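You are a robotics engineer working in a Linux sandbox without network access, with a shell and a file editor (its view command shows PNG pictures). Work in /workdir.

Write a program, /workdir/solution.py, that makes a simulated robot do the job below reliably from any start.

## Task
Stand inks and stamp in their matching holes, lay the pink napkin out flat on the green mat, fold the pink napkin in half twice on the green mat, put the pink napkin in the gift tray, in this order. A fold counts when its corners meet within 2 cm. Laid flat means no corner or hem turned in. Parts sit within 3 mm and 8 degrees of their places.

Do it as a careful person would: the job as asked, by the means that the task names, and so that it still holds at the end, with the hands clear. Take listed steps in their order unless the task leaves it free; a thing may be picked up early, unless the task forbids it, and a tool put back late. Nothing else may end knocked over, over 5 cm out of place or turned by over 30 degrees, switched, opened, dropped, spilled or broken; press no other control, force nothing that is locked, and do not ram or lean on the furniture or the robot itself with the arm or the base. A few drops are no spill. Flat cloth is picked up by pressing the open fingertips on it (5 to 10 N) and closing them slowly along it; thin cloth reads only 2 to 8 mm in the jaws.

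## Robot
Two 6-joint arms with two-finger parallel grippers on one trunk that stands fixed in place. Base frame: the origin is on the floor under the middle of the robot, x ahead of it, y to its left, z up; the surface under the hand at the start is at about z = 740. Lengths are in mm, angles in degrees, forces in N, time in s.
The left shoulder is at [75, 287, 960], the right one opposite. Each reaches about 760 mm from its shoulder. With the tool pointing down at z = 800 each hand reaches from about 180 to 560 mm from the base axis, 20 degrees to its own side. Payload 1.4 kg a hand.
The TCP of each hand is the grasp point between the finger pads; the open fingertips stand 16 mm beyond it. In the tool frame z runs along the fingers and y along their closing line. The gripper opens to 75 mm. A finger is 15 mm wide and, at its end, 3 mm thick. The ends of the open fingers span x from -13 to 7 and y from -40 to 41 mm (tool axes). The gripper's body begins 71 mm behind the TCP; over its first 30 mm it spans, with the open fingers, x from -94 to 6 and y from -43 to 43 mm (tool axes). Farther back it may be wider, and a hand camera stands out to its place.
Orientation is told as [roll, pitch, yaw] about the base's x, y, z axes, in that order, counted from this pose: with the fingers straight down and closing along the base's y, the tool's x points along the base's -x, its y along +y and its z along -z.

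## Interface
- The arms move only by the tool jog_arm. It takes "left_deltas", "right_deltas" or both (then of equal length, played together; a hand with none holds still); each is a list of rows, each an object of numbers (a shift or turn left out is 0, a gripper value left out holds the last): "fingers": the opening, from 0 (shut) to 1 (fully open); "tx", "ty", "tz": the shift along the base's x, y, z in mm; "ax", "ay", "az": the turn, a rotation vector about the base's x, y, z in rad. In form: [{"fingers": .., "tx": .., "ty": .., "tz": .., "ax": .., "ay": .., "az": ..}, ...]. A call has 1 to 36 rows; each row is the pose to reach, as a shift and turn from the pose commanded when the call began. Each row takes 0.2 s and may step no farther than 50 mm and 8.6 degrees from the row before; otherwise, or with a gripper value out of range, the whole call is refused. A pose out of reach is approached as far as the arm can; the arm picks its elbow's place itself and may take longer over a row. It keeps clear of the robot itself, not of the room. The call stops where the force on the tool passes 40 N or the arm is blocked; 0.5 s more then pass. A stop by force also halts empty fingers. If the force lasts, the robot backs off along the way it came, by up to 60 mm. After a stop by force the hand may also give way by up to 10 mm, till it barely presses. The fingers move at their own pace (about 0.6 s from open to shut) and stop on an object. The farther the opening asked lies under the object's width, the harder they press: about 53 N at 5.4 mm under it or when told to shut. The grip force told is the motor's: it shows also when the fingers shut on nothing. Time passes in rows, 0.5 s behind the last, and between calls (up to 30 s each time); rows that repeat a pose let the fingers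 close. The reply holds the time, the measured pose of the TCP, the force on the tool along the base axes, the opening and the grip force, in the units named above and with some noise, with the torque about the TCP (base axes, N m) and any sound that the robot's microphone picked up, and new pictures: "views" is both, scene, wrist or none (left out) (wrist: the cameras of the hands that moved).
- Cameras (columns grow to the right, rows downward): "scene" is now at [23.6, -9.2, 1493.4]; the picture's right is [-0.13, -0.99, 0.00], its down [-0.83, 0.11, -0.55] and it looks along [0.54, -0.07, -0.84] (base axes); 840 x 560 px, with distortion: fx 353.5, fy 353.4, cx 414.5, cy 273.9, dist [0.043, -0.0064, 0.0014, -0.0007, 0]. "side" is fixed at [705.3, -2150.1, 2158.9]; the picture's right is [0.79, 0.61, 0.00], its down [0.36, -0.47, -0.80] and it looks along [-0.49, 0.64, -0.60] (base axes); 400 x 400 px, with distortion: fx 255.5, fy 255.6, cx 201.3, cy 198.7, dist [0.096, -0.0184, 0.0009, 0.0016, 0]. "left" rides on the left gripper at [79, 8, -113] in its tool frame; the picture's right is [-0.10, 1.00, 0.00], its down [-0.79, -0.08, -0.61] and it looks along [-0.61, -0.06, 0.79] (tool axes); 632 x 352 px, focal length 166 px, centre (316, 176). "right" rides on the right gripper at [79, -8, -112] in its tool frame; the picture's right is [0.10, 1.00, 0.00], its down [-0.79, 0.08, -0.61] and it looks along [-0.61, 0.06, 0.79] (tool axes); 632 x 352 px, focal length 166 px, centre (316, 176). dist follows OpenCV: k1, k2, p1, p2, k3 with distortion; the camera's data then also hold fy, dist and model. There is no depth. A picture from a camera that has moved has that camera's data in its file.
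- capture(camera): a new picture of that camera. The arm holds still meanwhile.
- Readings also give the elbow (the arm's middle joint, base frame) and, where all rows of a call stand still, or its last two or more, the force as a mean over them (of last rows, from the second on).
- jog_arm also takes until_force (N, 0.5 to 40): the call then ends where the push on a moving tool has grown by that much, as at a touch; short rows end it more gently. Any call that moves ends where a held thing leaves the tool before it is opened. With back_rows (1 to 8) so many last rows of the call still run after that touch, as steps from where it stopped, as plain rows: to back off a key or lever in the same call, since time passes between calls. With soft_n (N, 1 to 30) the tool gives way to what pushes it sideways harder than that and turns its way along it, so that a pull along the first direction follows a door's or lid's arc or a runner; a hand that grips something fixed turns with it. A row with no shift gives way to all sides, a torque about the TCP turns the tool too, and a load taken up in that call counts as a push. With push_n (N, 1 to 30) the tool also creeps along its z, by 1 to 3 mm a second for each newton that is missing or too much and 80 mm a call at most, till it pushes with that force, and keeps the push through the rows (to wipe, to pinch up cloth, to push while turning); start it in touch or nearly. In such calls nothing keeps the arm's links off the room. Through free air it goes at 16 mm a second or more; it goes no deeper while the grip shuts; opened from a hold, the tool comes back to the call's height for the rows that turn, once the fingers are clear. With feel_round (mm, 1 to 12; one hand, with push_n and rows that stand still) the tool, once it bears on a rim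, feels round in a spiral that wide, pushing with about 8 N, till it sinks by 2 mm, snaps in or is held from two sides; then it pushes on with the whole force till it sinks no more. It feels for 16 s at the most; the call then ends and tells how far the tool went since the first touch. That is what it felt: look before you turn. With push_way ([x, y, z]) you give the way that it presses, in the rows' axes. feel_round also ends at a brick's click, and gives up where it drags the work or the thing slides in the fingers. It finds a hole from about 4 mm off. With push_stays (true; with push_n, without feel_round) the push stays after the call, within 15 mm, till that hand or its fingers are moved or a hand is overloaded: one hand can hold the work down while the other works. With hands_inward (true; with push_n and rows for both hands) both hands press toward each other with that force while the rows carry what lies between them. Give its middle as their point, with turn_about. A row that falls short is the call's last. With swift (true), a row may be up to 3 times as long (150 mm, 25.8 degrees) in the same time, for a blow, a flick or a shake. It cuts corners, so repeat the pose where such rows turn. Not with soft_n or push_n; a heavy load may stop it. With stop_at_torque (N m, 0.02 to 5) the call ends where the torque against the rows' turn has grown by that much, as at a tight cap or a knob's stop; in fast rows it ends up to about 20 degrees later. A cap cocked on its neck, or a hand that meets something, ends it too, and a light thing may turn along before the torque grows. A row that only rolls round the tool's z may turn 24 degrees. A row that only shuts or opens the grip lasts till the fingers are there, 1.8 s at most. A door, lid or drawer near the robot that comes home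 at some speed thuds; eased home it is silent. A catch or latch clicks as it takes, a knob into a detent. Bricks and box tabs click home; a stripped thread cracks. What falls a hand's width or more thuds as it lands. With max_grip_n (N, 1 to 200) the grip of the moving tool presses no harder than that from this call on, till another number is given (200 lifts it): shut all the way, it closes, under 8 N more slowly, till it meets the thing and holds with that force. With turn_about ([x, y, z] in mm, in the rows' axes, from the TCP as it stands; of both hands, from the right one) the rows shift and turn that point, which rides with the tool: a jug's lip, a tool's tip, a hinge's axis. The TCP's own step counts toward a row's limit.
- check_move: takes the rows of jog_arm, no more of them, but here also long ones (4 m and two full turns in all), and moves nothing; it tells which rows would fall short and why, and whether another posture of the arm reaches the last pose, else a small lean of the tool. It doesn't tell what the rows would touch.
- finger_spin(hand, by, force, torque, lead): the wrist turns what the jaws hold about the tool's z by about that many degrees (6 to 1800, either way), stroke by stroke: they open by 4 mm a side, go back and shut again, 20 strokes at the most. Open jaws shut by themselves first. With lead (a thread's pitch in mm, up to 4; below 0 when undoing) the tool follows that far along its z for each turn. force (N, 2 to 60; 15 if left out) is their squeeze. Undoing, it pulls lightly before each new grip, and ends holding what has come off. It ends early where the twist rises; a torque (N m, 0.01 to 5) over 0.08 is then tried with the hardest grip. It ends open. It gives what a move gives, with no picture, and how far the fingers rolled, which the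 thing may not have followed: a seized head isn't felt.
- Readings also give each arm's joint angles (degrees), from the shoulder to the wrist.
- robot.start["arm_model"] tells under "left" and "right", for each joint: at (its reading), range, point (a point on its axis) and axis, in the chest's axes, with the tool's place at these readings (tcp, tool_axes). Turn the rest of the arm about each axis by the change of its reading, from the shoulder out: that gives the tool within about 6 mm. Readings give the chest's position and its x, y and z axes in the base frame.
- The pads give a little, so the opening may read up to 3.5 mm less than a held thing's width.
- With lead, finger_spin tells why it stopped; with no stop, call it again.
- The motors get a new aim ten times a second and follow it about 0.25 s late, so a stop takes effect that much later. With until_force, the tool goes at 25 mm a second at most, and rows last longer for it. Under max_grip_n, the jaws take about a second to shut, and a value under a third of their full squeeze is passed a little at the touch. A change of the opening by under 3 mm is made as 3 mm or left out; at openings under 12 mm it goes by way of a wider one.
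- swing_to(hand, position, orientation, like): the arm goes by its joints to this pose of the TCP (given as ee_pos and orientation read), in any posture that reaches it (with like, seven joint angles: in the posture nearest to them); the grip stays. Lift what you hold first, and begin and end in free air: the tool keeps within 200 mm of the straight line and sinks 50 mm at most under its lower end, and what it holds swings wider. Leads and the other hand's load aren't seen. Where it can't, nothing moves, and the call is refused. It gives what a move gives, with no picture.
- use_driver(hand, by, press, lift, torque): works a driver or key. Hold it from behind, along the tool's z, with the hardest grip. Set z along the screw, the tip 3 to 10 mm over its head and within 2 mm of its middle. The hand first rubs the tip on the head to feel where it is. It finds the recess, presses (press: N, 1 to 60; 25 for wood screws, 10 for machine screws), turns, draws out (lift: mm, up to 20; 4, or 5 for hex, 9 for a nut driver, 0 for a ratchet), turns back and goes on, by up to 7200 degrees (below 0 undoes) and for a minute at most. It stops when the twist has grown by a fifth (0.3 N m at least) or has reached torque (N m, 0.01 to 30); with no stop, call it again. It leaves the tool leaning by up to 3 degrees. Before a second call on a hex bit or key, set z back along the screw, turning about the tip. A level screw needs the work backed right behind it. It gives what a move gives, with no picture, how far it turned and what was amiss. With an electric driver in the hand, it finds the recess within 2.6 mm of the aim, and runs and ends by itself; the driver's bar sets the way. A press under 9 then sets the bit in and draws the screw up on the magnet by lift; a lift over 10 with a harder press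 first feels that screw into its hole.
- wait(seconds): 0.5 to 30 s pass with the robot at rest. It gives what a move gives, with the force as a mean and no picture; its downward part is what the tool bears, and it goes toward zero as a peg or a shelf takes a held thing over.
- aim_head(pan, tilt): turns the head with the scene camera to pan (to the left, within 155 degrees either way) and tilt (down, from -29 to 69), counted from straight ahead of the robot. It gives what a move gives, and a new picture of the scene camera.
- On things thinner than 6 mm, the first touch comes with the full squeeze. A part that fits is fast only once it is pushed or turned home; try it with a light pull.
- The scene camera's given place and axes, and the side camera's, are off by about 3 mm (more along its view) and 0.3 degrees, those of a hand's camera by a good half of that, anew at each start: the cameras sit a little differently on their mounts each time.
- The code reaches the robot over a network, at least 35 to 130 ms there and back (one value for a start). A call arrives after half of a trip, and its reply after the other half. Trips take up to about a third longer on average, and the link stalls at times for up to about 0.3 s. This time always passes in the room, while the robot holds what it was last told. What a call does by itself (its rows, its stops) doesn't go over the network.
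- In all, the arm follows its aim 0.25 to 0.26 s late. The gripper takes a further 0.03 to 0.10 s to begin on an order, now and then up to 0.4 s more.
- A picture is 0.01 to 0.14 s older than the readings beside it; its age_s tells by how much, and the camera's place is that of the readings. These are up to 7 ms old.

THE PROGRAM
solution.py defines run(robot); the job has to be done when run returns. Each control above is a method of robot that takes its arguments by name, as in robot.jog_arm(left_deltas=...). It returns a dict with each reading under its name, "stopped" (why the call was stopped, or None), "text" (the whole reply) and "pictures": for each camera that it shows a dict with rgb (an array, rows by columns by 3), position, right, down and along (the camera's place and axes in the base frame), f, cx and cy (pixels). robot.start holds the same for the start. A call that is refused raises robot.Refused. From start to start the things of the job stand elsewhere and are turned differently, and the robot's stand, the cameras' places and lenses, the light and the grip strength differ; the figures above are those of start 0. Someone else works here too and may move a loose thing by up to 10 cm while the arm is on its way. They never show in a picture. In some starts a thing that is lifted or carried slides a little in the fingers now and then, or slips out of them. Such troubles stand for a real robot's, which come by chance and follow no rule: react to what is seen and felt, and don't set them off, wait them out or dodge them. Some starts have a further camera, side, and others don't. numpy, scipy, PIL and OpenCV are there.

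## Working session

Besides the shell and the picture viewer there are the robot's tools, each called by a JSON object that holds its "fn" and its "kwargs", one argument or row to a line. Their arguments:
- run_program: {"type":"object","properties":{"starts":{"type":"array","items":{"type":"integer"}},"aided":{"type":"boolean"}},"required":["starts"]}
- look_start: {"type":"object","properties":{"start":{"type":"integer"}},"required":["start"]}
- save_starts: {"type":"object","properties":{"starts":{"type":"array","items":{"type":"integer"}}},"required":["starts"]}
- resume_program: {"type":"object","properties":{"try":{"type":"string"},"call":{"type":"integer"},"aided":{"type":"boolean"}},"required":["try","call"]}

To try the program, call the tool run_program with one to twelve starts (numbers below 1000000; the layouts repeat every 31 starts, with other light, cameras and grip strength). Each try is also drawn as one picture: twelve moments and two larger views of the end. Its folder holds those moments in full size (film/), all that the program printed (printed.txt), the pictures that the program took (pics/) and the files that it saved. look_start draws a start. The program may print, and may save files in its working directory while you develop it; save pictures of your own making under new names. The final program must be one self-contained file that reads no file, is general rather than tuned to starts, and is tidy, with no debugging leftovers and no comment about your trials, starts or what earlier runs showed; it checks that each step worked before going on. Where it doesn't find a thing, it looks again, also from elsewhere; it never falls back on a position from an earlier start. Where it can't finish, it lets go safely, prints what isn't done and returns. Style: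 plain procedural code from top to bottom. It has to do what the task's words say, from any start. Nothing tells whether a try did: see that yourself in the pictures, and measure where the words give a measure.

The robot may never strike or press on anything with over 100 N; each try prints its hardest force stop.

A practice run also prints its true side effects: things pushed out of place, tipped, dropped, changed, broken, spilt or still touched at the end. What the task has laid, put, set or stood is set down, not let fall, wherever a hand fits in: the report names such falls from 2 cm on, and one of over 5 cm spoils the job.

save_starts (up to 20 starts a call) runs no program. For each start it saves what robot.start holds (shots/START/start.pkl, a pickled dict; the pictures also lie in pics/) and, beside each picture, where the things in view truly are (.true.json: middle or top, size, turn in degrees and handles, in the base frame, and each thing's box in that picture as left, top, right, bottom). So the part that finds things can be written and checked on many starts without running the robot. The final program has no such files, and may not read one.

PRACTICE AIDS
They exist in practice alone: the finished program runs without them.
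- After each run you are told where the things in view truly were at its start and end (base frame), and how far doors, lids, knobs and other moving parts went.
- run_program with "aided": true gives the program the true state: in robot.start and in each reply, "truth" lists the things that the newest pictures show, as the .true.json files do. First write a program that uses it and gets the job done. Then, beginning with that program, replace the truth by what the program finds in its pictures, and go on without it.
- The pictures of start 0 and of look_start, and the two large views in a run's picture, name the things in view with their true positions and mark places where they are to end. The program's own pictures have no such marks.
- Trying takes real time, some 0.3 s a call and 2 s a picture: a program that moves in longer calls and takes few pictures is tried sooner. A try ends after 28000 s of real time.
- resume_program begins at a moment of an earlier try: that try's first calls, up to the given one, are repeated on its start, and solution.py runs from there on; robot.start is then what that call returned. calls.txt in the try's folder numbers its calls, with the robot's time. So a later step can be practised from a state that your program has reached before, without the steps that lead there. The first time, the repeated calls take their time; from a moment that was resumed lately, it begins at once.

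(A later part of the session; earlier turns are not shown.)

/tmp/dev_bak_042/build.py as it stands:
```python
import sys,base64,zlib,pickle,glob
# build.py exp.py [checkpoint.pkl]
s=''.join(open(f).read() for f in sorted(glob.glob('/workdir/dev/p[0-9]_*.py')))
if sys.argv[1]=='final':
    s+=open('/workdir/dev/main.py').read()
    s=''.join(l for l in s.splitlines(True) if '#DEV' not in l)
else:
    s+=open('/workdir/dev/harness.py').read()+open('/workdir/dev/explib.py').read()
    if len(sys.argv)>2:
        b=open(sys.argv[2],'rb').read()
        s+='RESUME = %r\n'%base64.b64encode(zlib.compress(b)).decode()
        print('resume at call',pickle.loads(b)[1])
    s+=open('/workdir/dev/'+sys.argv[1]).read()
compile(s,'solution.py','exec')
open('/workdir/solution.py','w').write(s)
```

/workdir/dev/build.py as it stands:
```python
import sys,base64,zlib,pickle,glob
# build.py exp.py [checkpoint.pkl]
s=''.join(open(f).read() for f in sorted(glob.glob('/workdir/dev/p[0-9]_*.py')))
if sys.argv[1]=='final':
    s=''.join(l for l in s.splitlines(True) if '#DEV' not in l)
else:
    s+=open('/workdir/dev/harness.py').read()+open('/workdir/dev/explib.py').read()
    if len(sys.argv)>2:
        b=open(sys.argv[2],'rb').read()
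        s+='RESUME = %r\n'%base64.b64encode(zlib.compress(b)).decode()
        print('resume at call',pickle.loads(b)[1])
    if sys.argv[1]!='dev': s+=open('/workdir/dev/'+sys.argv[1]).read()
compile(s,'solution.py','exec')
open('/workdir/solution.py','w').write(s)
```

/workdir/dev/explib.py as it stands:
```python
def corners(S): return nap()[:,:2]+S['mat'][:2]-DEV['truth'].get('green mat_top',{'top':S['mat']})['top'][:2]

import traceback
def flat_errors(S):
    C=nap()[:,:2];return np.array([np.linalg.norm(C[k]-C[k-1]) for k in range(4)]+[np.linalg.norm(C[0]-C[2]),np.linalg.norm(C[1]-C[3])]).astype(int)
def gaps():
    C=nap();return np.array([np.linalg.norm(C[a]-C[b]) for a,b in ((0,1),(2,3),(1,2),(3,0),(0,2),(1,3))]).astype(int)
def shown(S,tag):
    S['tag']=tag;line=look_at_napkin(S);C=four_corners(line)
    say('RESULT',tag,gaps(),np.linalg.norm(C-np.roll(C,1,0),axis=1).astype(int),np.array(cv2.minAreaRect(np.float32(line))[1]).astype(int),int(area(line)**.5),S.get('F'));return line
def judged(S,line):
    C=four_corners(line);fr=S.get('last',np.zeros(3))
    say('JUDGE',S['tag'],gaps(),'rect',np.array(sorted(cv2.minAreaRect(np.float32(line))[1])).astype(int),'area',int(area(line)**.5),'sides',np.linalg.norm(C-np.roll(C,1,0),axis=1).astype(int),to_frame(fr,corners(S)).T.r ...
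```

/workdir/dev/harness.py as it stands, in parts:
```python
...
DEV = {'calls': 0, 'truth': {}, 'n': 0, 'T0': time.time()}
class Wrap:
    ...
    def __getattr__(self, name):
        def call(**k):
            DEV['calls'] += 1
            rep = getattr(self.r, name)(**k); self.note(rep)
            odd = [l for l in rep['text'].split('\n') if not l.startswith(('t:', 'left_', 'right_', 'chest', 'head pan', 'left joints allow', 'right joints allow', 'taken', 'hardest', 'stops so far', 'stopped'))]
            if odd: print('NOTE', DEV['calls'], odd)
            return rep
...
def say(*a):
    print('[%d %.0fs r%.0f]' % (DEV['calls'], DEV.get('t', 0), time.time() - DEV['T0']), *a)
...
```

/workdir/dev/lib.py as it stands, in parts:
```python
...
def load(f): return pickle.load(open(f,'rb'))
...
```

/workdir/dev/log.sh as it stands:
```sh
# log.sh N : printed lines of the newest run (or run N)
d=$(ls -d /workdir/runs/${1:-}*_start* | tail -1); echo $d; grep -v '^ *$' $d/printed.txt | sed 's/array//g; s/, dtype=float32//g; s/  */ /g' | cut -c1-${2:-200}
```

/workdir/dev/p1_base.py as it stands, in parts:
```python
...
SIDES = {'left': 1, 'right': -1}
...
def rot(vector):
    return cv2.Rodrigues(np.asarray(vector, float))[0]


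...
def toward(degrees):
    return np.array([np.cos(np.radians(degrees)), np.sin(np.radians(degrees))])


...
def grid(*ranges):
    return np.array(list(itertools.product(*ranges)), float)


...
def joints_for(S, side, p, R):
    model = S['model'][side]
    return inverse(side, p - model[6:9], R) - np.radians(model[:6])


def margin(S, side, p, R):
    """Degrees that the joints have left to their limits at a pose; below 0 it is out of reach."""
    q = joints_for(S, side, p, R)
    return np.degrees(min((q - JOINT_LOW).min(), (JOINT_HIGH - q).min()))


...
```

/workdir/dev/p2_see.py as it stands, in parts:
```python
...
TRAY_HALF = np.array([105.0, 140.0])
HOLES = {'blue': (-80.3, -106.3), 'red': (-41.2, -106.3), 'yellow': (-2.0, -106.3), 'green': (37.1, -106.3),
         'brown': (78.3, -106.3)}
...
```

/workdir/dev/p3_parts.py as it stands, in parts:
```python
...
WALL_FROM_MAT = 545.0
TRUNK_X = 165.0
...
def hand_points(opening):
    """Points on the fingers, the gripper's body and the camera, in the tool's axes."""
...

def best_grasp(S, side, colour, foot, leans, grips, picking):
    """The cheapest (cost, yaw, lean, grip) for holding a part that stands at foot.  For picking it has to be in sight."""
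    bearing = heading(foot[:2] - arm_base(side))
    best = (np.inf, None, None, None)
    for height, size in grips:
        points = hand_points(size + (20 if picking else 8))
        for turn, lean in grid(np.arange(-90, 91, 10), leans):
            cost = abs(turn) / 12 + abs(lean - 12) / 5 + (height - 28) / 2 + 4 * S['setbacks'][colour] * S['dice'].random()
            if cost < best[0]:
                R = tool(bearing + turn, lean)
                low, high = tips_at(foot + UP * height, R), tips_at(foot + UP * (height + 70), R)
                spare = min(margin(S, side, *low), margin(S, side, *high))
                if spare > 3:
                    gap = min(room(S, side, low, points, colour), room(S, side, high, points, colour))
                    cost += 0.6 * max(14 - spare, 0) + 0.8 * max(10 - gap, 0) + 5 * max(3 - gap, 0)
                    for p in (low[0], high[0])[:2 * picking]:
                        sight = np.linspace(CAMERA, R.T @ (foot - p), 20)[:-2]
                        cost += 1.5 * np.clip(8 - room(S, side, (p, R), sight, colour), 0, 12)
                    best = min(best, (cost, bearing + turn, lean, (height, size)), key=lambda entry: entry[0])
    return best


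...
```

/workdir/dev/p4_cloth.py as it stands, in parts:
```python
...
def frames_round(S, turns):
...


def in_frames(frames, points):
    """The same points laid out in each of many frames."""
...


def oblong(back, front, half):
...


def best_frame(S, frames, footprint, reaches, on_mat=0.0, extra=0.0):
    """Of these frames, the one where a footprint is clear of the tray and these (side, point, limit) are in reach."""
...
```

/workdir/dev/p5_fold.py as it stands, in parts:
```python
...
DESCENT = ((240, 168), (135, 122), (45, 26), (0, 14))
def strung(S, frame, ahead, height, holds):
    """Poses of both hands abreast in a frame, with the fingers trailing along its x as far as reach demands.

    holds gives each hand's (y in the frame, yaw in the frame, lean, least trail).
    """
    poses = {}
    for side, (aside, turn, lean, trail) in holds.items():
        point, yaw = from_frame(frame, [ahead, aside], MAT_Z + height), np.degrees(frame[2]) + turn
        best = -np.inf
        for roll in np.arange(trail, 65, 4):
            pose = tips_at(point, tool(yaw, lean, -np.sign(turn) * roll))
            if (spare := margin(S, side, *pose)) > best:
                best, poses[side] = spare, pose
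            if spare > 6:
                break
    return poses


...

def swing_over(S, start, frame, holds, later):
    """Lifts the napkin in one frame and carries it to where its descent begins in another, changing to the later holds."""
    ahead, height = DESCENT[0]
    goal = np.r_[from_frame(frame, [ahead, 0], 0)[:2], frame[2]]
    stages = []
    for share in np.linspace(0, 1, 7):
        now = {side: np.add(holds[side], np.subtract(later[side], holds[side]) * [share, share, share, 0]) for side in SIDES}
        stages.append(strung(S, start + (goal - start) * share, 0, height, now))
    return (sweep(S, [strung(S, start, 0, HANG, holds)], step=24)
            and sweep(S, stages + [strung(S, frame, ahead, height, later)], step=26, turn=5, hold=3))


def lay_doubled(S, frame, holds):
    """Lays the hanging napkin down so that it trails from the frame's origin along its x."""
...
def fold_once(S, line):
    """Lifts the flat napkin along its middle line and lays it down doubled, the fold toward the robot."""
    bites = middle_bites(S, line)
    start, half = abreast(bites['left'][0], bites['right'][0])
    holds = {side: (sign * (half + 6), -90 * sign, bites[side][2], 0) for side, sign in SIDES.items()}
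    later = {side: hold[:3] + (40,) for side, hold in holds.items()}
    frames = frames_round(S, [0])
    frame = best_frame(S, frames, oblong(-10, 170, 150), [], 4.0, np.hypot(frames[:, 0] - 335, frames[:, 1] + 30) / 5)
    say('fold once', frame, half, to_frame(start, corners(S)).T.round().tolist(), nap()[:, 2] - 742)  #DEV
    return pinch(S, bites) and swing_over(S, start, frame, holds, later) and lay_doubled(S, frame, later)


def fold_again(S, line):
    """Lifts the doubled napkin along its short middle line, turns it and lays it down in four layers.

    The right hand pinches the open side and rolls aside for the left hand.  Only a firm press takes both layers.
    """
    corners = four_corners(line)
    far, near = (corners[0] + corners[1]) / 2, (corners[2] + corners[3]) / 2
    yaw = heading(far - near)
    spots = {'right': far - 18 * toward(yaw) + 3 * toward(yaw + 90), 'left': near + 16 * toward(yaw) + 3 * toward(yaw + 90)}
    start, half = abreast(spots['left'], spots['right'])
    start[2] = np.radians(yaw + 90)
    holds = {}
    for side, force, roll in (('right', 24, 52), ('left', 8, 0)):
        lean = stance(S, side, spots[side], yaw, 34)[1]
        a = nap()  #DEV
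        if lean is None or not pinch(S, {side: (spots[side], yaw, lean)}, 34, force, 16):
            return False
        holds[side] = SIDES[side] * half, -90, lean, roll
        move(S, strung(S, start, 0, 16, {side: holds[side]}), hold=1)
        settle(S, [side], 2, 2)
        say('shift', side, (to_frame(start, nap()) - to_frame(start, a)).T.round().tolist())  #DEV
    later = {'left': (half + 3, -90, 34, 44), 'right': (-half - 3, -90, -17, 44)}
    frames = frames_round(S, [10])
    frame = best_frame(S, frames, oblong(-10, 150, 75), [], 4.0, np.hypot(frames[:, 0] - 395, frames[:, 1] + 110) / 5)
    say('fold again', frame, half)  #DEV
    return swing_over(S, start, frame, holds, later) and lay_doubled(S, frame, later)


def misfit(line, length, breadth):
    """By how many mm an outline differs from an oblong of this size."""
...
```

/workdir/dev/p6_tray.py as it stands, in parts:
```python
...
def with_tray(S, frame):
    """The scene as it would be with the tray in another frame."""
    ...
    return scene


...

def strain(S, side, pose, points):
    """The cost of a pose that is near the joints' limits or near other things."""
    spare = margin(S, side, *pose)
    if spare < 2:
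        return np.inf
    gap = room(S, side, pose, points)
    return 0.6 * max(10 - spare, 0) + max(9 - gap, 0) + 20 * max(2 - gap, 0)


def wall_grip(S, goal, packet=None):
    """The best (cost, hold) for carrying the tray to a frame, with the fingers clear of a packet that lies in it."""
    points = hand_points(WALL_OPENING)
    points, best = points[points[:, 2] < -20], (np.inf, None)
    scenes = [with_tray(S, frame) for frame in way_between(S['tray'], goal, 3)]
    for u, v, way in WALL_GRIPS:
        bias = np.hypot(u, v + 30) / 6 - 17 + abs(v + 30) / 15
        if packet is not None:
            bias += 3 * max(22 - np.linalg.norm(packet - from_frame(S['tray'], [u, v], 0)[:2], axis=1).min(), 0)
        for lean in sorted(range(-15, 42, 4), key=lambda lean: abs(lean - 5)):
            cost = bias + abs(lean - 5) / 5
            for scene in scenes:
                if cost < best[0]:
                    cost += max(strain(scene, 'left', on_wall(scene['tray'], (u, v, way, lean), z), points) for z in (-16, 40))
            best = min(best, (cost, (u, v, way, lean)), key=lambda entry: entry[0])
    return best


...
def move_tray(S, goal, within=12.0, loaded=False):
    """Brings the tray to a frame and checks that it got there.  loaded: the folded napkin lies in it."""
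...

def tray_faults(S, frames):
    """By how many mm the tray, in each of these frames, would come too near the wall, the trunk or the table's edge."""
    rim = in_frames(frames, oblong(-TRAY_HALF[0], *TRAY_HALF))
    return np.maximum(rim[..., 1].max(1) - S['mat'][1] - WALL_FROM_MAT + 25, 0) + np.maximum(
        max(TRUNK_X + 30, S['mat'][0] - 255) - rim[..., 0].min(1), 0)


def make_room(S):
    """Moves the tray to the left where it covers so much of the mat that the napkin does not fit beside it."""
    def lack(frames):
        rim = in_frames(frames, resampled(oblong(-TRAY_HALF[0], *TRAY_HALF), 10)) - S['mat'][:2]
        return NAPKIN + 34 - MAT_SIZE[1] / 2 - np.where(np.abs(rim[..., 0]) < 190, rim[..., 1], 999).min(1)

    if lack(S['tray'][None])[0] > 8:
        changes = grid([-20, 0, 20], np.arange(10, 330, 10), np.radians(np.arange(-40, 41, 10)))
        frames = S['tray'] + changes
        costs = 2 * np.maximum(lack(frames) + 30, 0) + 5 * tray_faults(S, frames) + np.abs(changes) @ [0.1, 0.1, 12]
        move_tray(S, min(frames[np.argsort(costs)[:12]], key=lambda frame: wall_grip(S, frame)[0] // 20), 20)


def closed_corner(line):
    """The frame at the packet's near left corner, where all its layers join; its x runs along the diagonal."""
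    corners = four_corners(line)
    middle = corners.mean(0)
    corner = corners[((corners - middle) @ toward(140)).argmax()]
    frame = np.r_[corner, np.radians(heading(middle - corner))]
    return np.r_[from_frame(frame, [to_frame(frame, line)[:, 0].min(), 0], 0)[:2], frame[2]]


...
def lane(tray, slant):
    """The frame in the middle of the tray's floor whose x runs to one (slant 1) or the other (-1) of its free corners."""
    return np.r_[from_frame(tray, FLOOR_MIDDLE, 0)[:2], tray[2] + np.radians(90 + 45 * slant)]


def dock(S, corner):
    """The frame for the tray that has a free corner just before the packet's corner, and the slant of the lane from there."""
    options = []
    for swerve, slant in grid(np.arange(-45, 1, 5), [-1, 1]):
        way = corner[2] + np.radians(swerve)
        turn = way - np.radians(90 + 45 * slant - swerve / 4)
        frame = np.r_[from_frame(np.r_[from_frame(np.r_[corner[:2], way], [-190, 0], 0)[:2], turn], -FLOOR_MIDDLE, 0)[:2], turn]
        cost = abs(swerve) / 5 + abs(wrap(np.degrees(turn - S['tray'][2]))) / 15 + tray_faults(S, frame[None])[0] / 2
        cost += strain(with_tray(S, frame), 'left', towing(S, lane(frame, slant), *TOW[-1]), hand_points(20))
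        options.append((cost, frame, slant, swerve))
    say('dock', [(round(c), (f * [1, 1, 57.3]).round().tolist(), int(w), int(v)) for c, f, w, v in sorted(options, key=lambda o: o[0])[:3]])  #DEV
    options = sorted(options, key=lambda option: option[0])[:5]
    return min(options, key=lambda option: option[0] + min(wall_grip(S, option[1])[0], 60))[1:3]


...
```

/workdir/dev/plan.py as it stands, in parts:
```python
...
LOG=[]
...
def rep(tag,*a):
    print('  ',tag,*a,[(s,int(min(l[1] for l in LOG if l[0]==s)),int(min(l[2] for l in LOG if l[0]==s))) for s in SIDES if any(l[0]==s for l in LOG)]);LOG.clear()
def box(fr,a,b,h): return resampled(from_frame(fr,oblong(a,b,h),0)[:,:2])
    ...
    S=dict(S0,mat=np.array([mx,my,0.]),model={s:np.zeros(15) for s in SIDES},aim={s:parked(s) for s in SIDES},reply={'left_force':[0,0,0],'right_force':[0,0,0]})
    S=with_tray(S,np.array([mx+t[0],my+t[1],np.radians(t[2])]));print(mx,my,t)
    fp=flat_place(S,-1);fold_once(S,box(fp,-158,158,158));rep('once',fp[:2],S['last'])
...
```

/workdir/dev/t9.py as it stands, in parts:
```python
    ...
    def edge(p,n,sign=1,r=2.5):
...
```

```bash
cd /workdir; cat > dev/t20.py <<'E'
exec(open('/workdir/dev/plan.py').read().split('for mx,my')[0])
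S=dict(S0,mat=np.array([450,0,0.]),model={s:np.zeros(15) for s in SIDES});S=with_tray(S,np.array([450,430,0.]))
def rollof(R,yaw): 
    z=rot([0,0,-np.radians(yaw)])@R[:,2];return round(np.degrees(np.arctan2(z[1],-z[2])))
for fr,tw in [((395,-110,10),(0,0)),((395,-5,10),(0,0)),((395,-40,-20),(0,30)),((395,-40,-20),(15,30)),((395,20,-20),(0,30)),((395,20,-20),(0,40)),((370,-30,-10),(0,25))]:
    frame=np.array(fr)*[1,1,np.pi/180];print(fr,tw)
    later={'left':(65,-90+tw[0],34,44),'right':(-65,-90+tw[1],-17,44)}
    for st in DESCENT:
        P=strung(S,frame,*st,later)
        A,B=[hand_points(4)@P[s][1].T+P[s][0] for s in SIDES]
        print('  ',st,[(s[0],round(margin(S,s,*P[s])),rollof(P[s][1],fr[2]+later[s][1]),np.degrees(joints_for(S,s,*P[s])).round().astype(int).tolist()) for s in SIDES],np.linalg.norm(A[:,None]-B,axis=2).min().round())
E
python3 dev/t20.py
```

```text
(395, -110, 10) (0, 0)
   (240, 168) [('l', 50, 44, [-31, 43, -13, -84, -2, -62]), ('r', 25, 44, [6, 43, -12, -74, 20, -87])] 33.0
   (135, 122) [('l', 56, 44, [-41, 33, 16, -102, 5, -56]), ('r', 26, 44, [5, 27, 26, -96, 20, -86])] 33.0
   (45, 26) [('l', 46, 44, [-51, 41, 33, -126, 14, -50]), ('r', 27, 44, [4, 34, 51, -128, 21, -85])] 33.0
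   (0, 14) [('l', 42, 44, [-58, 41, 37, -130, 19, -45]), ('r', 18, 44, [3, 35, 62, -138, 22, -84])] 33.0
(395, -5, 10) (0, 0)
   (240, 168) [('l', 44, 44, [-20, 33, 3, -89, -11, -68]), ('r', 16, 44, [18, 48, -21, -73, 11, -96])] 33.0
   (135, 122) [('l', 47, 44, [-28, 23, 33, -109, -5, -63]), ('r', 15, 44, [20, 31, 20, -97, 10, -97])] 33.0
   (45, 26) [('l', 28, 44, [-39, 34, 52, -139, 4, -57]), ('r', 13, 44, [23, 37, 46, -129, 8, -99])] 33.0
   (0, 14) [('l', 22, 44, [-46, 35, 58, -146, 9, -53]), ('r', 11, 44, [25, 37, 56, -139, 6, -101])] 33.0
(395, -40, -20) (0, 30)
   (240, 168) [('l', 24, 44, [-28, 60, -44, -63, -28, -84]), ('r', 29, 44, [0, 33, 4, -78, 23, -83])] 84.0
   (135, 122) [('l', 30, 44, [-30, 37, 8, -93, -27, -82]), ('r', 25, 44, [6, 21, 36, -100, 19, -87])] 84.0
   (45, 26) [('l', 31, 44, [-32, 39, 36, -124, -25, -81]), ('r', 18, 44, [15, 33, 58, -136, 13, -94])] 84.0
   (0, 14) [('l', 32, 44, [-34, 37, 48, -134, -24, -79]), ('r', 14, 44, [21, 35, 66, -147, 9, -98])] 84.0
(395, -40, -20) (15, 30)
   (240, 168) [('l', 32, 44, [-31, 56, -36, -72, -14, -71]), ('r', 29, 44, [0, 33, 4, -78, 23, -83])] 68.0
   (135, 122) [('l', 43, 44, [-34, 36, 11, -99, -12, -69]), ('r', 25, 44, [6, 21, 36, -100, 19, -87])] 68.0
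   (45, 26) [('l', 42, 44, [-38, 39, 38, -130, -9, -67]), ('r', 18, 44, [15, 33, 58, -136, 13, -94])] 68.0
   (0, 14) [('l', 31, 44, [-40, 38, 49, -140, -7, -65]), ('r', 14, 44, [21, 35, 66, -147, 9, -98])] 68.0
(395, 20, -20) (0, 30)
   (240, 168) [('l', 24, 44, [-22, 52, -30, -67, -33, -88]), ('r', 23, 44, [8, 34, 3, -81, 18, -89])] 84.0
   (135, 122) [('l', 24, 44, [-22, 32, 15, -93, -32, -88]), ('r', 18, 44, [16, 23, 34, -102, 13, -94])] 84.0
   (45, 26) [('l', 25, 44, [-23, 36, 43, -124, -32, -87]), ('r', 10, 44, [26, 34, 53, -134, 5, -102])] 84.0
   (0, 14) [('l', 25, 44, [-24, 35, 54, -134, -31, -87]), ('r', 6, 48, [34, 40, 62, -152, -2, -106])] 88.0
(395, 20, -20) (0, 40)
   (240, 168) [('l', 24, 44, [-22, 52, -30, -67, -33, -88]), ('r', 33, 44, [6, 38, -5, -73, 26, -79])] 101.0
   (135, 122) [('l', 24, 44, [-22, 32, 15, -93, -32, -88]), ('r', 27, 44, [13, 26, 28, -96, 22, -85])] 101.0
   (45, 26) [('l', 25, 44, [-23, 36, 43, -124, -32, -87]), ('r', 20, 44, [22, 35, 50, -129, 15, -92])] 101.0
   (0, 14) [('l', 25, 44, [-24, 35, 54, -134, -31, -87]), ('r', 16, 44, [29, 36, 57, -139, 11, -96])] 101.0
(370, -30, -10) (0, 25)
   (240, 168) [('l', 35, 44, [-26, 43, -14, -79, -22, -77]), ('r', 29, 44, [5, 35, 1, -77, 23, -83])] 75.0
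   (135, 122) [('l', 37, 44, [-31, 28, 24, -103, -19, -75]), ('r', 26, 44, [10, 22, 35, -99, 20, -86])] 75.0
   (45, 26) [('l', 32, 44, [-36, 35, 48, -135, -14, -71]), ('r', 21, 44, [17, 32, 58, -135, 16, -91])] 75.0
   (0, 14) [('l', 22, 44, [-40, 35, 58, -146, -11, -68]), ('r', 13, 44, [22, 35, 67, -147, 12, -95])] 75.0
```

```bash
cd /workdir; cat > dev/t21.py <<'E'
exec(open('/workdir/dev/plan.py').read().split('for mx,my')[0])
S=dict(S0,mat=np.array([450,0,0.]),model={s:np.zeros(15) for s in SIDES});S=with_tray(S,np.array([450,430,0.]))
def cloud(side,pose):
    p,R=pose;q=joints_for(S,side,p,R);link=rot([0,0,q[0]])@rot([0,q[1]+q[2]+q[3],0]);w=p+R@[-44,0,-166.3]
    mot=w+np.array([[105,0,0],[50,0,0],[0,0,0],[0,0,74],[0,0,-50]])@link.T
    return hand_points(4)@R.T+p,mot
def clear(P):
    (A,a),(B,b)=[cloud(s,P[s]) for s in SIDES];d=lambda A,B:np.linalg.norm(A[:,None]-B,axis=2).min()
    return int(d(A,B)),int(min(d(a,B),d(A,b))-40),int(d(a,b)-80)
for fr,tw,le in [((395,-110,10),(0,0),(34,-17))]+[((385,-30,-20),tw,le) for tw in ((0,30),(-10,30),(0,40),(15,30)) for le in ((34,-17),(25,-10),(18,-5),(25,0))]:
    frame=np.array(fr)*[1,1,np.pi/180]
    later={'left':(65,-90+tw[0],le[0],44),'right':(-65,-90+tw[1],le[1],44)};out=[]
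    for st in DESCENT[::3]:
        P=strung(S,frame,*st,later);out.append(([round(margin(S,s,*P[s])) for s in SIDES],clear(P),int(cloud('left',P['left'])[0][-18:,2].min())))
    print(fr,tw,le,out)
E
python3 dev/t21.py
```

```text
(395, -110, 10) (0, 0) (34, -17) [([50, 25], (32, 58, 178), 914), ([42, 18], (32, 49, 155), 760)]
(385, -30, -20) (0, 30) (34, -17) [([28, 28], (83, 130, 225), 914), ([29, 11], (83, 126, 194), 760)]
(385, -30, -20) (0, 30) (25, -10) [([30, 26], (53, 81, 175), 931), ([30, 8], (53, 76, 137), 777)]
(385, -30, -20) (0, 30) (18, -5) [([30, 25], (39, 44, 134), 943), ([31, 5], (39, 38, 91), 789)]
(385, -30, -20) (0, 30) (25, 0) [([30, 23], (30, 57, 142), 931), ([30, 2], (33, 56, 107), 777)]
(385, -30, -20) (-10, 30) (34, -17) [([17, 28], (95, 153, 243), 914), ([21, 11], (95, 151, 213), 760)]
(385, -30, -20) (-10, 30) (25, -10) [([20, 26], (62, 105, 195), 931), ([25, 8], (62, 101, 160), 777)]
(385, -30, -20) (-10, 30) (18, -5) [([22, 25], (41, 69, 156), 943), ([28, 5], (41, 64, 116), 789)]
(385, -30, -20) (-10, 30) (25, 0) [([20, 23], (37, 81, 164), 931), ([25, 2], (42, 81, 132), 777)]
(385, -30, -20) (0, 40) (34, -17) [([28, 39], (101, 148, 241), 914), ([29, 16], (101, 144, 211), 760)]
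(385, -30, -20) (0, 40) (25, -10) [([30, 36], (70, 100, 193), 931), ([30, 14], (70, 95, 158), 777)]
(385, -30, -20) (0, 40) (18, -5) [([30, 34], (54, 64, 154), 943), ([31, 13], (54, 58, 115), 789)]
(385, -30, -20) (0, 40) (25, 0) [([30, 32], (48, 77, 163), 931), ([30, 13], (48, 72, 124), 777)]
(385, -30, -20) (15, 30) (34, -17) [([40, 28], (67, 93, 196), 914), ([28, 11], (67, 87, 161), 760)]
(385, -30, -20) (15, 30) (25, -10) [([33, 26], (48, 44, 141), 931), ([31, 8], (48, 37, 100), 777)]
(385, -30, -20) (15, 30) (18, -5) [([24, 25], (43, 9, 97), 943), ([35, 5], (43, 2, 51), 789)]
(385, -30, -20) (15, 30) (25, 0) [([33, 23], (32, 19, 107), 931), ([31, 2], (33, 17, 67), 777)]
```

```bash
cd /workdir; python3 - <<'E'
s=open('dev/p5_fold.py').read()
s=s.replace('''def swing_over(''','''def laying_frame(S, turn, footprint, wish, holds):
    """The frame near a wished point in which both hands can lay the hanging napkin down on the mat."""
    frames, points = grid(np.arange(320, 461, 20), S['mat'][1] + np.arange(-120, 121, 20), [np.radians(turn)]), hand_points(4)
    strains = [sum(min(strain(S, side, pose, points), 200) for stage in (DESCENT[0], DESCENT[-1])
                   for side, pose in strung(S, frame, *stage, holds).items()) for frame in frames]
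    return best_frame(S, frames, footprint, [], 4.0, np.linalg.norm(frames[:, :2] - wish, axis=1) / 5 + strains)


def swing_over(''')
s=s.replace('''    frames = frames_round(S, [0])
    frame = best_frame(S, frames, oblong(-10, 170, 150), [], 4.0, np.hypot(frames[:, 0] - 335, frames[:, 1] + 30) / 5)
''','''    frame = laying_frame(S, 0, oblong(-10, 140, 150), (340, -40), later)
''')
s=s.replace('''    later = {'left': (half + 3, -90, 34, 44), 'right': (-half - 3, -90, -17, 44)}
    frames = frames_round(S, [10])
    frame = best_frame(S, frames, oblong(-10, 150, 75), [], 4.0, np.hypot(frames[:, 0] - 395, frames[:, 1] + 110) / 5)
    say('fold again', frame, half)  #DEV
''','')
s=s.replace('''    holds = {}
    for side, force, roll''','''    holds, later = {}, {'left': (half + 3, -90, 22, 44), 'right': (-half - 3, -55, -10, 44)}
    frame = laying_frame(S, -20, oblong(-20, 135, 75), (390, -40), later)
    say('fold again', frame, half)  #DEV
    for side, force, roll''')
open('dev/p5_fold.py','w').write(s)

s=open('dev/p6_tray.py').read()
a=s.index('def strain');b=s.index('def wall_grip');strain=s[a:b];s=s[:a]+s[b:]
a=s.index('def tray_faults');b=s.index('def closed_corner')
s=s[:a]+'''def tray_faults(S, frames):
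    """By how many mm the tray, in each of these frames, would come too near the wall, the trunk or the table's edge."""
    rim = in_frames(frames, oblong(-TRAY_HALF[0], *TRAY_HALF))
    return np.maximum([rim[..., 1].max(1) - S['mat'][1] - WALL_FROM_MAT + 25, TRUNK_X + 25 - rim[..., 0].min(1),
                       S['mat'][0] - 165 - frames[:, 0]], 0).sum(0)


def make_room(S):
    """Moves the tray to the left where it, or what stands in it, is in the way of the work on the mat."""
    def lack(frames):
        rim = in_frames(frames, oblong(-TRAY_HALF[0], *TRAY_HALF))[..., 1].min(1)
        holes = in_frames(frames, list(HOLES.values()))[..., 1].min(1)
        return np.maximum(max(S['mat'][1] + 160, 90) - rim, 210 - holes)

    if lack(S['tray'][None])[0] > 0:
        changes = grid([-40, 0, 40], np.arange(10, 330, 10), np.radians(np.arange(-90, 91, 10)))
        frames = S['tray'] + changes
        costs = 2 * np.maximum(lack(frames) + 25, 0) + 5 * tray_faults(S, frames) + np.abs(changes) @ [0.1, 0.1, 12]
        move_tray(S, min(frames[np.argsort(costs)[:12]], key=lambda frame: wall_grip(S, frame)[0] // 20), 20)


'''+s[b:]
s=s.replace("toward(140)","toward(115)").replace("np.arange(-45, 1, 5)","np.arange(-40, 21, 4)").replace("90 + 45 * slant - swerve / 4","90 + 45 * slant").replace("abs(swerve) / 5 +","abs(swerve) / 2 +")
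open('dev/p6_tray.py','w').write(s)
s=open('dev/p3_parts.py').read()
s=s.replace('def best_grasp(',strain+'def best_grasp(')
open('dev/p3_parts.py','w').write(s)
s=open('dev/plan.py').read()
s=s.replace("print(mx,my,t)","print(mx,my,t);G['move_tray']=lambda S,g,w:(print('   park',g*[1,1,57.3],wall_grip(S,g)[0]),S.update(with_tray(S,g)));make_room(S)")
s=s.replace("LOG.clear()","print('      ',[(l[0][0],int(l[1]),int(l[2]),l[3].tolist()) for l in LOG if l[1]<2 or l[2]<3][:5]) if any(l[1]<2 or l[2]<3 for l in LOG) else 0;LOG.clear()")
open('dev/plan.py','w').write(s)
E
python3 dev/build.py dev && time python3 dev/plan.py
```

```text
375 -100 (10, 230, -149)
   park [ 385.  260. -179.] 1.347750414519009
   once [ 351. -126.] [360. -80.   0.] [('left', 6, 43), ('right', 8, 52)]
   again [380. -40. -20.] [('left', -13, 33), ('right', 1, 34)]
       [('r', 1, 163, [478.0, -77.0, 886.0]), ('l', -13, 175, [355.0, -77.0, 932.0]), ('l', -12, 173, [355.0, -77.0, 926.0]), ('l', -9, 166, [388.0, -64.0, 926.0]), ('l', -8, 157, [427.0, -54.0, 926.0])]
   off mat -35.0
   dock [ 333.9  251.  -205.7] 1.0 swerve -4.0 faults [14.] grip [1, 1, 1]
   nip [('left', 20, 19)]
   tow [('left', 31, 4)]
375 100 (60, 290, 20)
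   park [435. 450.  10.] 1.347750414519009
   once [351.  74.] [360.  80.   0.] [('left', 7, 44), ('right', 9, 52)]
   again [380.  40. -20.] [('left', 13, 37), ('right', -8, 22)]
       [('r', -8, 146, [472.0, 83.0, 884.0])]
   off mat -29.0
   dock [ 348.5  334.  -209.7] 1.0 swerve -8.0 faults [2.] grip [1, 1, 1]
   nip [('left', 24, 18)]
   tow [('left', 41, 4)]
525 -100 (-40, 300, 90)
   park [485. 270. 110.] 1.347750414519009
   once [501. -74.] [380. -80.   0.] [('left', -8, 47), ('right', 7, 52)]
       [('l', -8, 107, [501.0, 66.0, 886.0])]
   again [420. -40. -20.] [('left', -12, 26), ('right', -6, 34)]
       [('r', -6, 177, [497.0, -77.0, 886.0]), ('l', -8, 133, [375.0, -77.0, 886.0]), ('l', -12, 179, [375.0, -77.0, 932.0]), ('l', -12, 173, [375.0, -77.0, 926.0]), ('l', -8, 166, [412.0, -64.0, 926.0])]
   off mat -30.0
   dock [ 359.6  247.1 -201.7] 1.0 swerve 0.0 faults [0.] grip [1, 1, 1]
   nip [('left', 14, 19)]
   tow [('left', 31, 4)]
525 100 (0, 280, -90)
   once [501.  74.] [380.  80.   0.] [('left', 7, 41), ('right', -8, 52)]
       [('r', -8, 213, [501.0, -66.0, 886.0])]
   again [420.  40. -20.] [('left', 6, 10), ('right', -8, 21)]
       [('r', -8, 152, [491.0, 83.0, 884.0])]
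   off mat -29.0
   dock [ 360.3  327.3 -123.7] -1.0 swerve -12.0 faults [4.] grip [1, 1, 1]
   nip [('left', 21, 17)]
   tow [('left', 37, 6)]
450 0 (0, 300, 170)
   park [450. 350. 170.] 1.347750414519009
   once [426. -26.] [340. -20.   0.] [('left', 7, 52), ('right', 7, 52)]
   again [380. -40. -20.] [('left', 6, 40), ('right', -8, 34)]
       [('r', -8, 171, [458.0, -17.0, 886.0])]
   off mat -49.0
   dock [ 348.5  254.  -209.7] 1.0 swerve -8.0 faults [2.] grip [1, 1, 1]
   nip [('left', 20, 18)]
   tow [('left', 36, 4)]
450 100 (0, 300, 0)
   once [426.  74.] [360.  80.   0.] [('left', 8, 26), ('right', 6, 52)]
   again [400.  40. -20.] [('left', 7, 10), ('right', -8, 22)]
       [('r', -8, 146, [472.0, 83.0, 884.0])]
   off mat -29.0
   dock [ 339.6  327.1 -201.7] 1.0 swerve 0.0 faults [0.] grip [1, 1, 1]
   nip [('left', 24, 19)]
   tow [('left', 36, 4)]
real	0m3.547s
user	0m3.707s
sys	0m0.024s
```

```bash
cd /workdir; python3 - <<'E'
s=open('dev/p5_fold.py').read()
s=s.replace("for roll in np.arange(trail, 65, 4):","for roll in np.arange(trail, 65, 4) if trail else sorted(range(-48, 49, 4), key=abs):")
s=s.replace("holds gives each hand's (y in the frame, yaw in the frame, lean, least trail).","holds gives each hand's (y in the frame, yaw in the frame, lean, least trail); with a trail of 0 they may also lead.")
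open('dev/p5_fold.py','w').write(s)
E
python3 dev/build.py dev && python3 dev/plan.py | grep -A1 "again" | cut -c1-220; python3 dev/build.py final && python3 -m pyflakes solution.py; grep -n "DEV\|say(\|keep(" solution.py; python3 dev/build.py dev; cat dev/log.sh
```

```text
   again [380. -40. -20.] [('left', -8, 33), ('right', 1, 34)]
       [('r', 1, 163, [478.0, -77.0, 886.0]), ('l', -8, 156, [429.0, -52.0, 926.0])]
--
   again [380.  40. -20.] [('left', 13, 37), ('right', -8, 22)]
       [('r', -8, 146, [472.0, 83.0, 884.0])]
--
   again [420. -40. -20.] [('left', -8, 26), ('right', -6, 34)]
       [('r', -6, 177, [497.0, -77.0, 886.0]), ('l', -8, 133, [375.0, -77.0, 886.0]), ('l', -8, 166, [458.0, -49.0, 925.0]), ('l', -8, 176, [495.0, -51.0, 922.0])]
--
   again [420.  40. -20.] [('left', 6, 10), ('right', -8, 21)]
       [('r', -8, 152, [491.0, 83.0, 884.0])]
--
   again [380. -40. -20.] [('left', 6, 40), ('right', -8, 34)]
       [('r', -8, 171, [458.0, -17.0, 886.0])]
--
   again [400.  40. -20.] [('left', 7, 10), ('right', -8, 22)]
       [('r', -8, 146, [472.0, 83.0, 884.0])]
# log.sh N : printed lines of the newest run (or run N)
d=$(ls -d /workdir/runs/${1:-}*_start* | tail -1); echo $d; grep -v '^ *$' $d/printed.txt | sed 's/array//g; s/, dtype=float32//g; s/  */ /g' | cut -c1-${2:-200}
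python3.13: No module named pyflakes
```

```bash
cd /workdir; python3 - <<'E'
s=open('dev/p5_fold.py').read()
s=s.replace('''    return swing_over(S, start, frame, holds, later) and lay_doubled(S, frame, later)


def misfit''','''    holds['left'] = half, -90, max(holds['left'][2], 24), 0
    return swing_over(S, start, frame, holds, later) and lay_doubled(S, frame, later)


def misfit''').replace("-90, 22, 44)","-90, 24, 44)")
open('dev/p5_fold.py','w').write(s)
E
python3 dev/build.py dev && python3 dev/plan.py | grep -A1 "again" | cut -c1-220; python3 - <<'E'
import json,glob
for k in range(20):
    f=glob.glob('/workdir/shots/%d/pics/*scene*.true.json'%k)
    if not f: continue
    T=json.load(open(f[0]));T=T['things'] if isinstance(T,dict) and 'things' in T else T
    d={t['name']+('_top' if 'top' in t else ''):t for t in T}
    print(k,d['green mat_top']['top'][:2],d['gift tray']['centre'][:2],d['gift tray']['yaw'],end=' | ')
E
```

```text
   again [380. -40. -20.] [('left', 2, 30), ('right', 1, 34)]
       [('r', 1, 163, [478.0, -77.0, 886.0])]
--
   again [380.  40. -20.] [('left', 14, 35), ('right', -8, 22)]
       [('r', -8, 146, [472.0, 83.0, 884.0])]
--
   again [420. -40. -20.] [('left', -8, 23), ('right', -6, 34)]
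       [('r', -6, 177, [497.0, -77.0, 886.0]), ('l', -8, 133, [375.0, -77.0, 886.0])]
--
   again [440.  40. -20.] [('left', 15, 13), ('right', -8, 21)]
       [('r', -8, 152, [491.0, 83.0, 884.0])]
--
   again [380. -40. -20.] [('left', 8, 37), ('right', -8, 34)]
       [('r', -8, 171, [458.0, -17.0, 886.0])]
--
   again [400.  40. -20.] [('left', 18, 5), ('right', -8, 22)]
       [('r', -8, 146, [472.0, 83.0, 884.0])]
0 [525.0, -50.0] [485.0, 254.0] 125.0 | 1 [425.0, 0.0] [519.0, 330.0] -34.0 | 2 [425.0, -100.0] [388.0, 220.0] -149.0 | 3 [475.0, -50.0] [474.0, 189.0] -77.0 | 4 [425.0, -100.0] [388.0, 236.0] -106.0 | 5 [425.0, 100.0] [440.0, 441.0] -171.0 | 6 [475.0, -50.0] [400.0, 293.0] -19.0 | 7 [425.0, -50.0] [400.0, 173.0] -148.0 | 8 [475.0, 50.0] [521.0, 309.0] 25.0 | 9 [425.0, 0.0] [460.0, 289.0] 151.0 | 10 [475.0, -50.0] [503.0, 238.0] 70.0 | 11 [425.0, 50.0] [479.0, 272.0] -105.0 | 12 [475.0, 50.0] [527.0, 440.0] 86.0 | 13 [475.0, 0.0] [424.0, 329.0] -2.0 | 14 [425.0, 0.0] [413.0, 344.0] 170.0 | 15 [475.0, 50.0] [503.0, 356.0] -156.0 | 16 [525.0, 50.0] [562.0, 263.0] -112.0 | 17 [375.0, 50.0] [360.0, 354.0] 74.0 | 18 [425.0, -100.0] [414.0, 238.0] -85.0 | 19 [425.0, -50.0] [450.0, 241.0] 33.0 | 
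```

```bash
cd /workdir; python3 - <<'E'
s=open('dev/harness.py').read()
s=s.replace("            DEV['calls'] += 1\n","            if time.time() - DEV['T0'] > DEV.get('limit', 2700): DEV['limit'] = 1e9; raise TimeoutError('dev limit')\n            DEV['calls'] += 1\n")
open('dev/harness.py','w').write(s)
E
python3 dev/build.py dev
```

```text
(no output)
```

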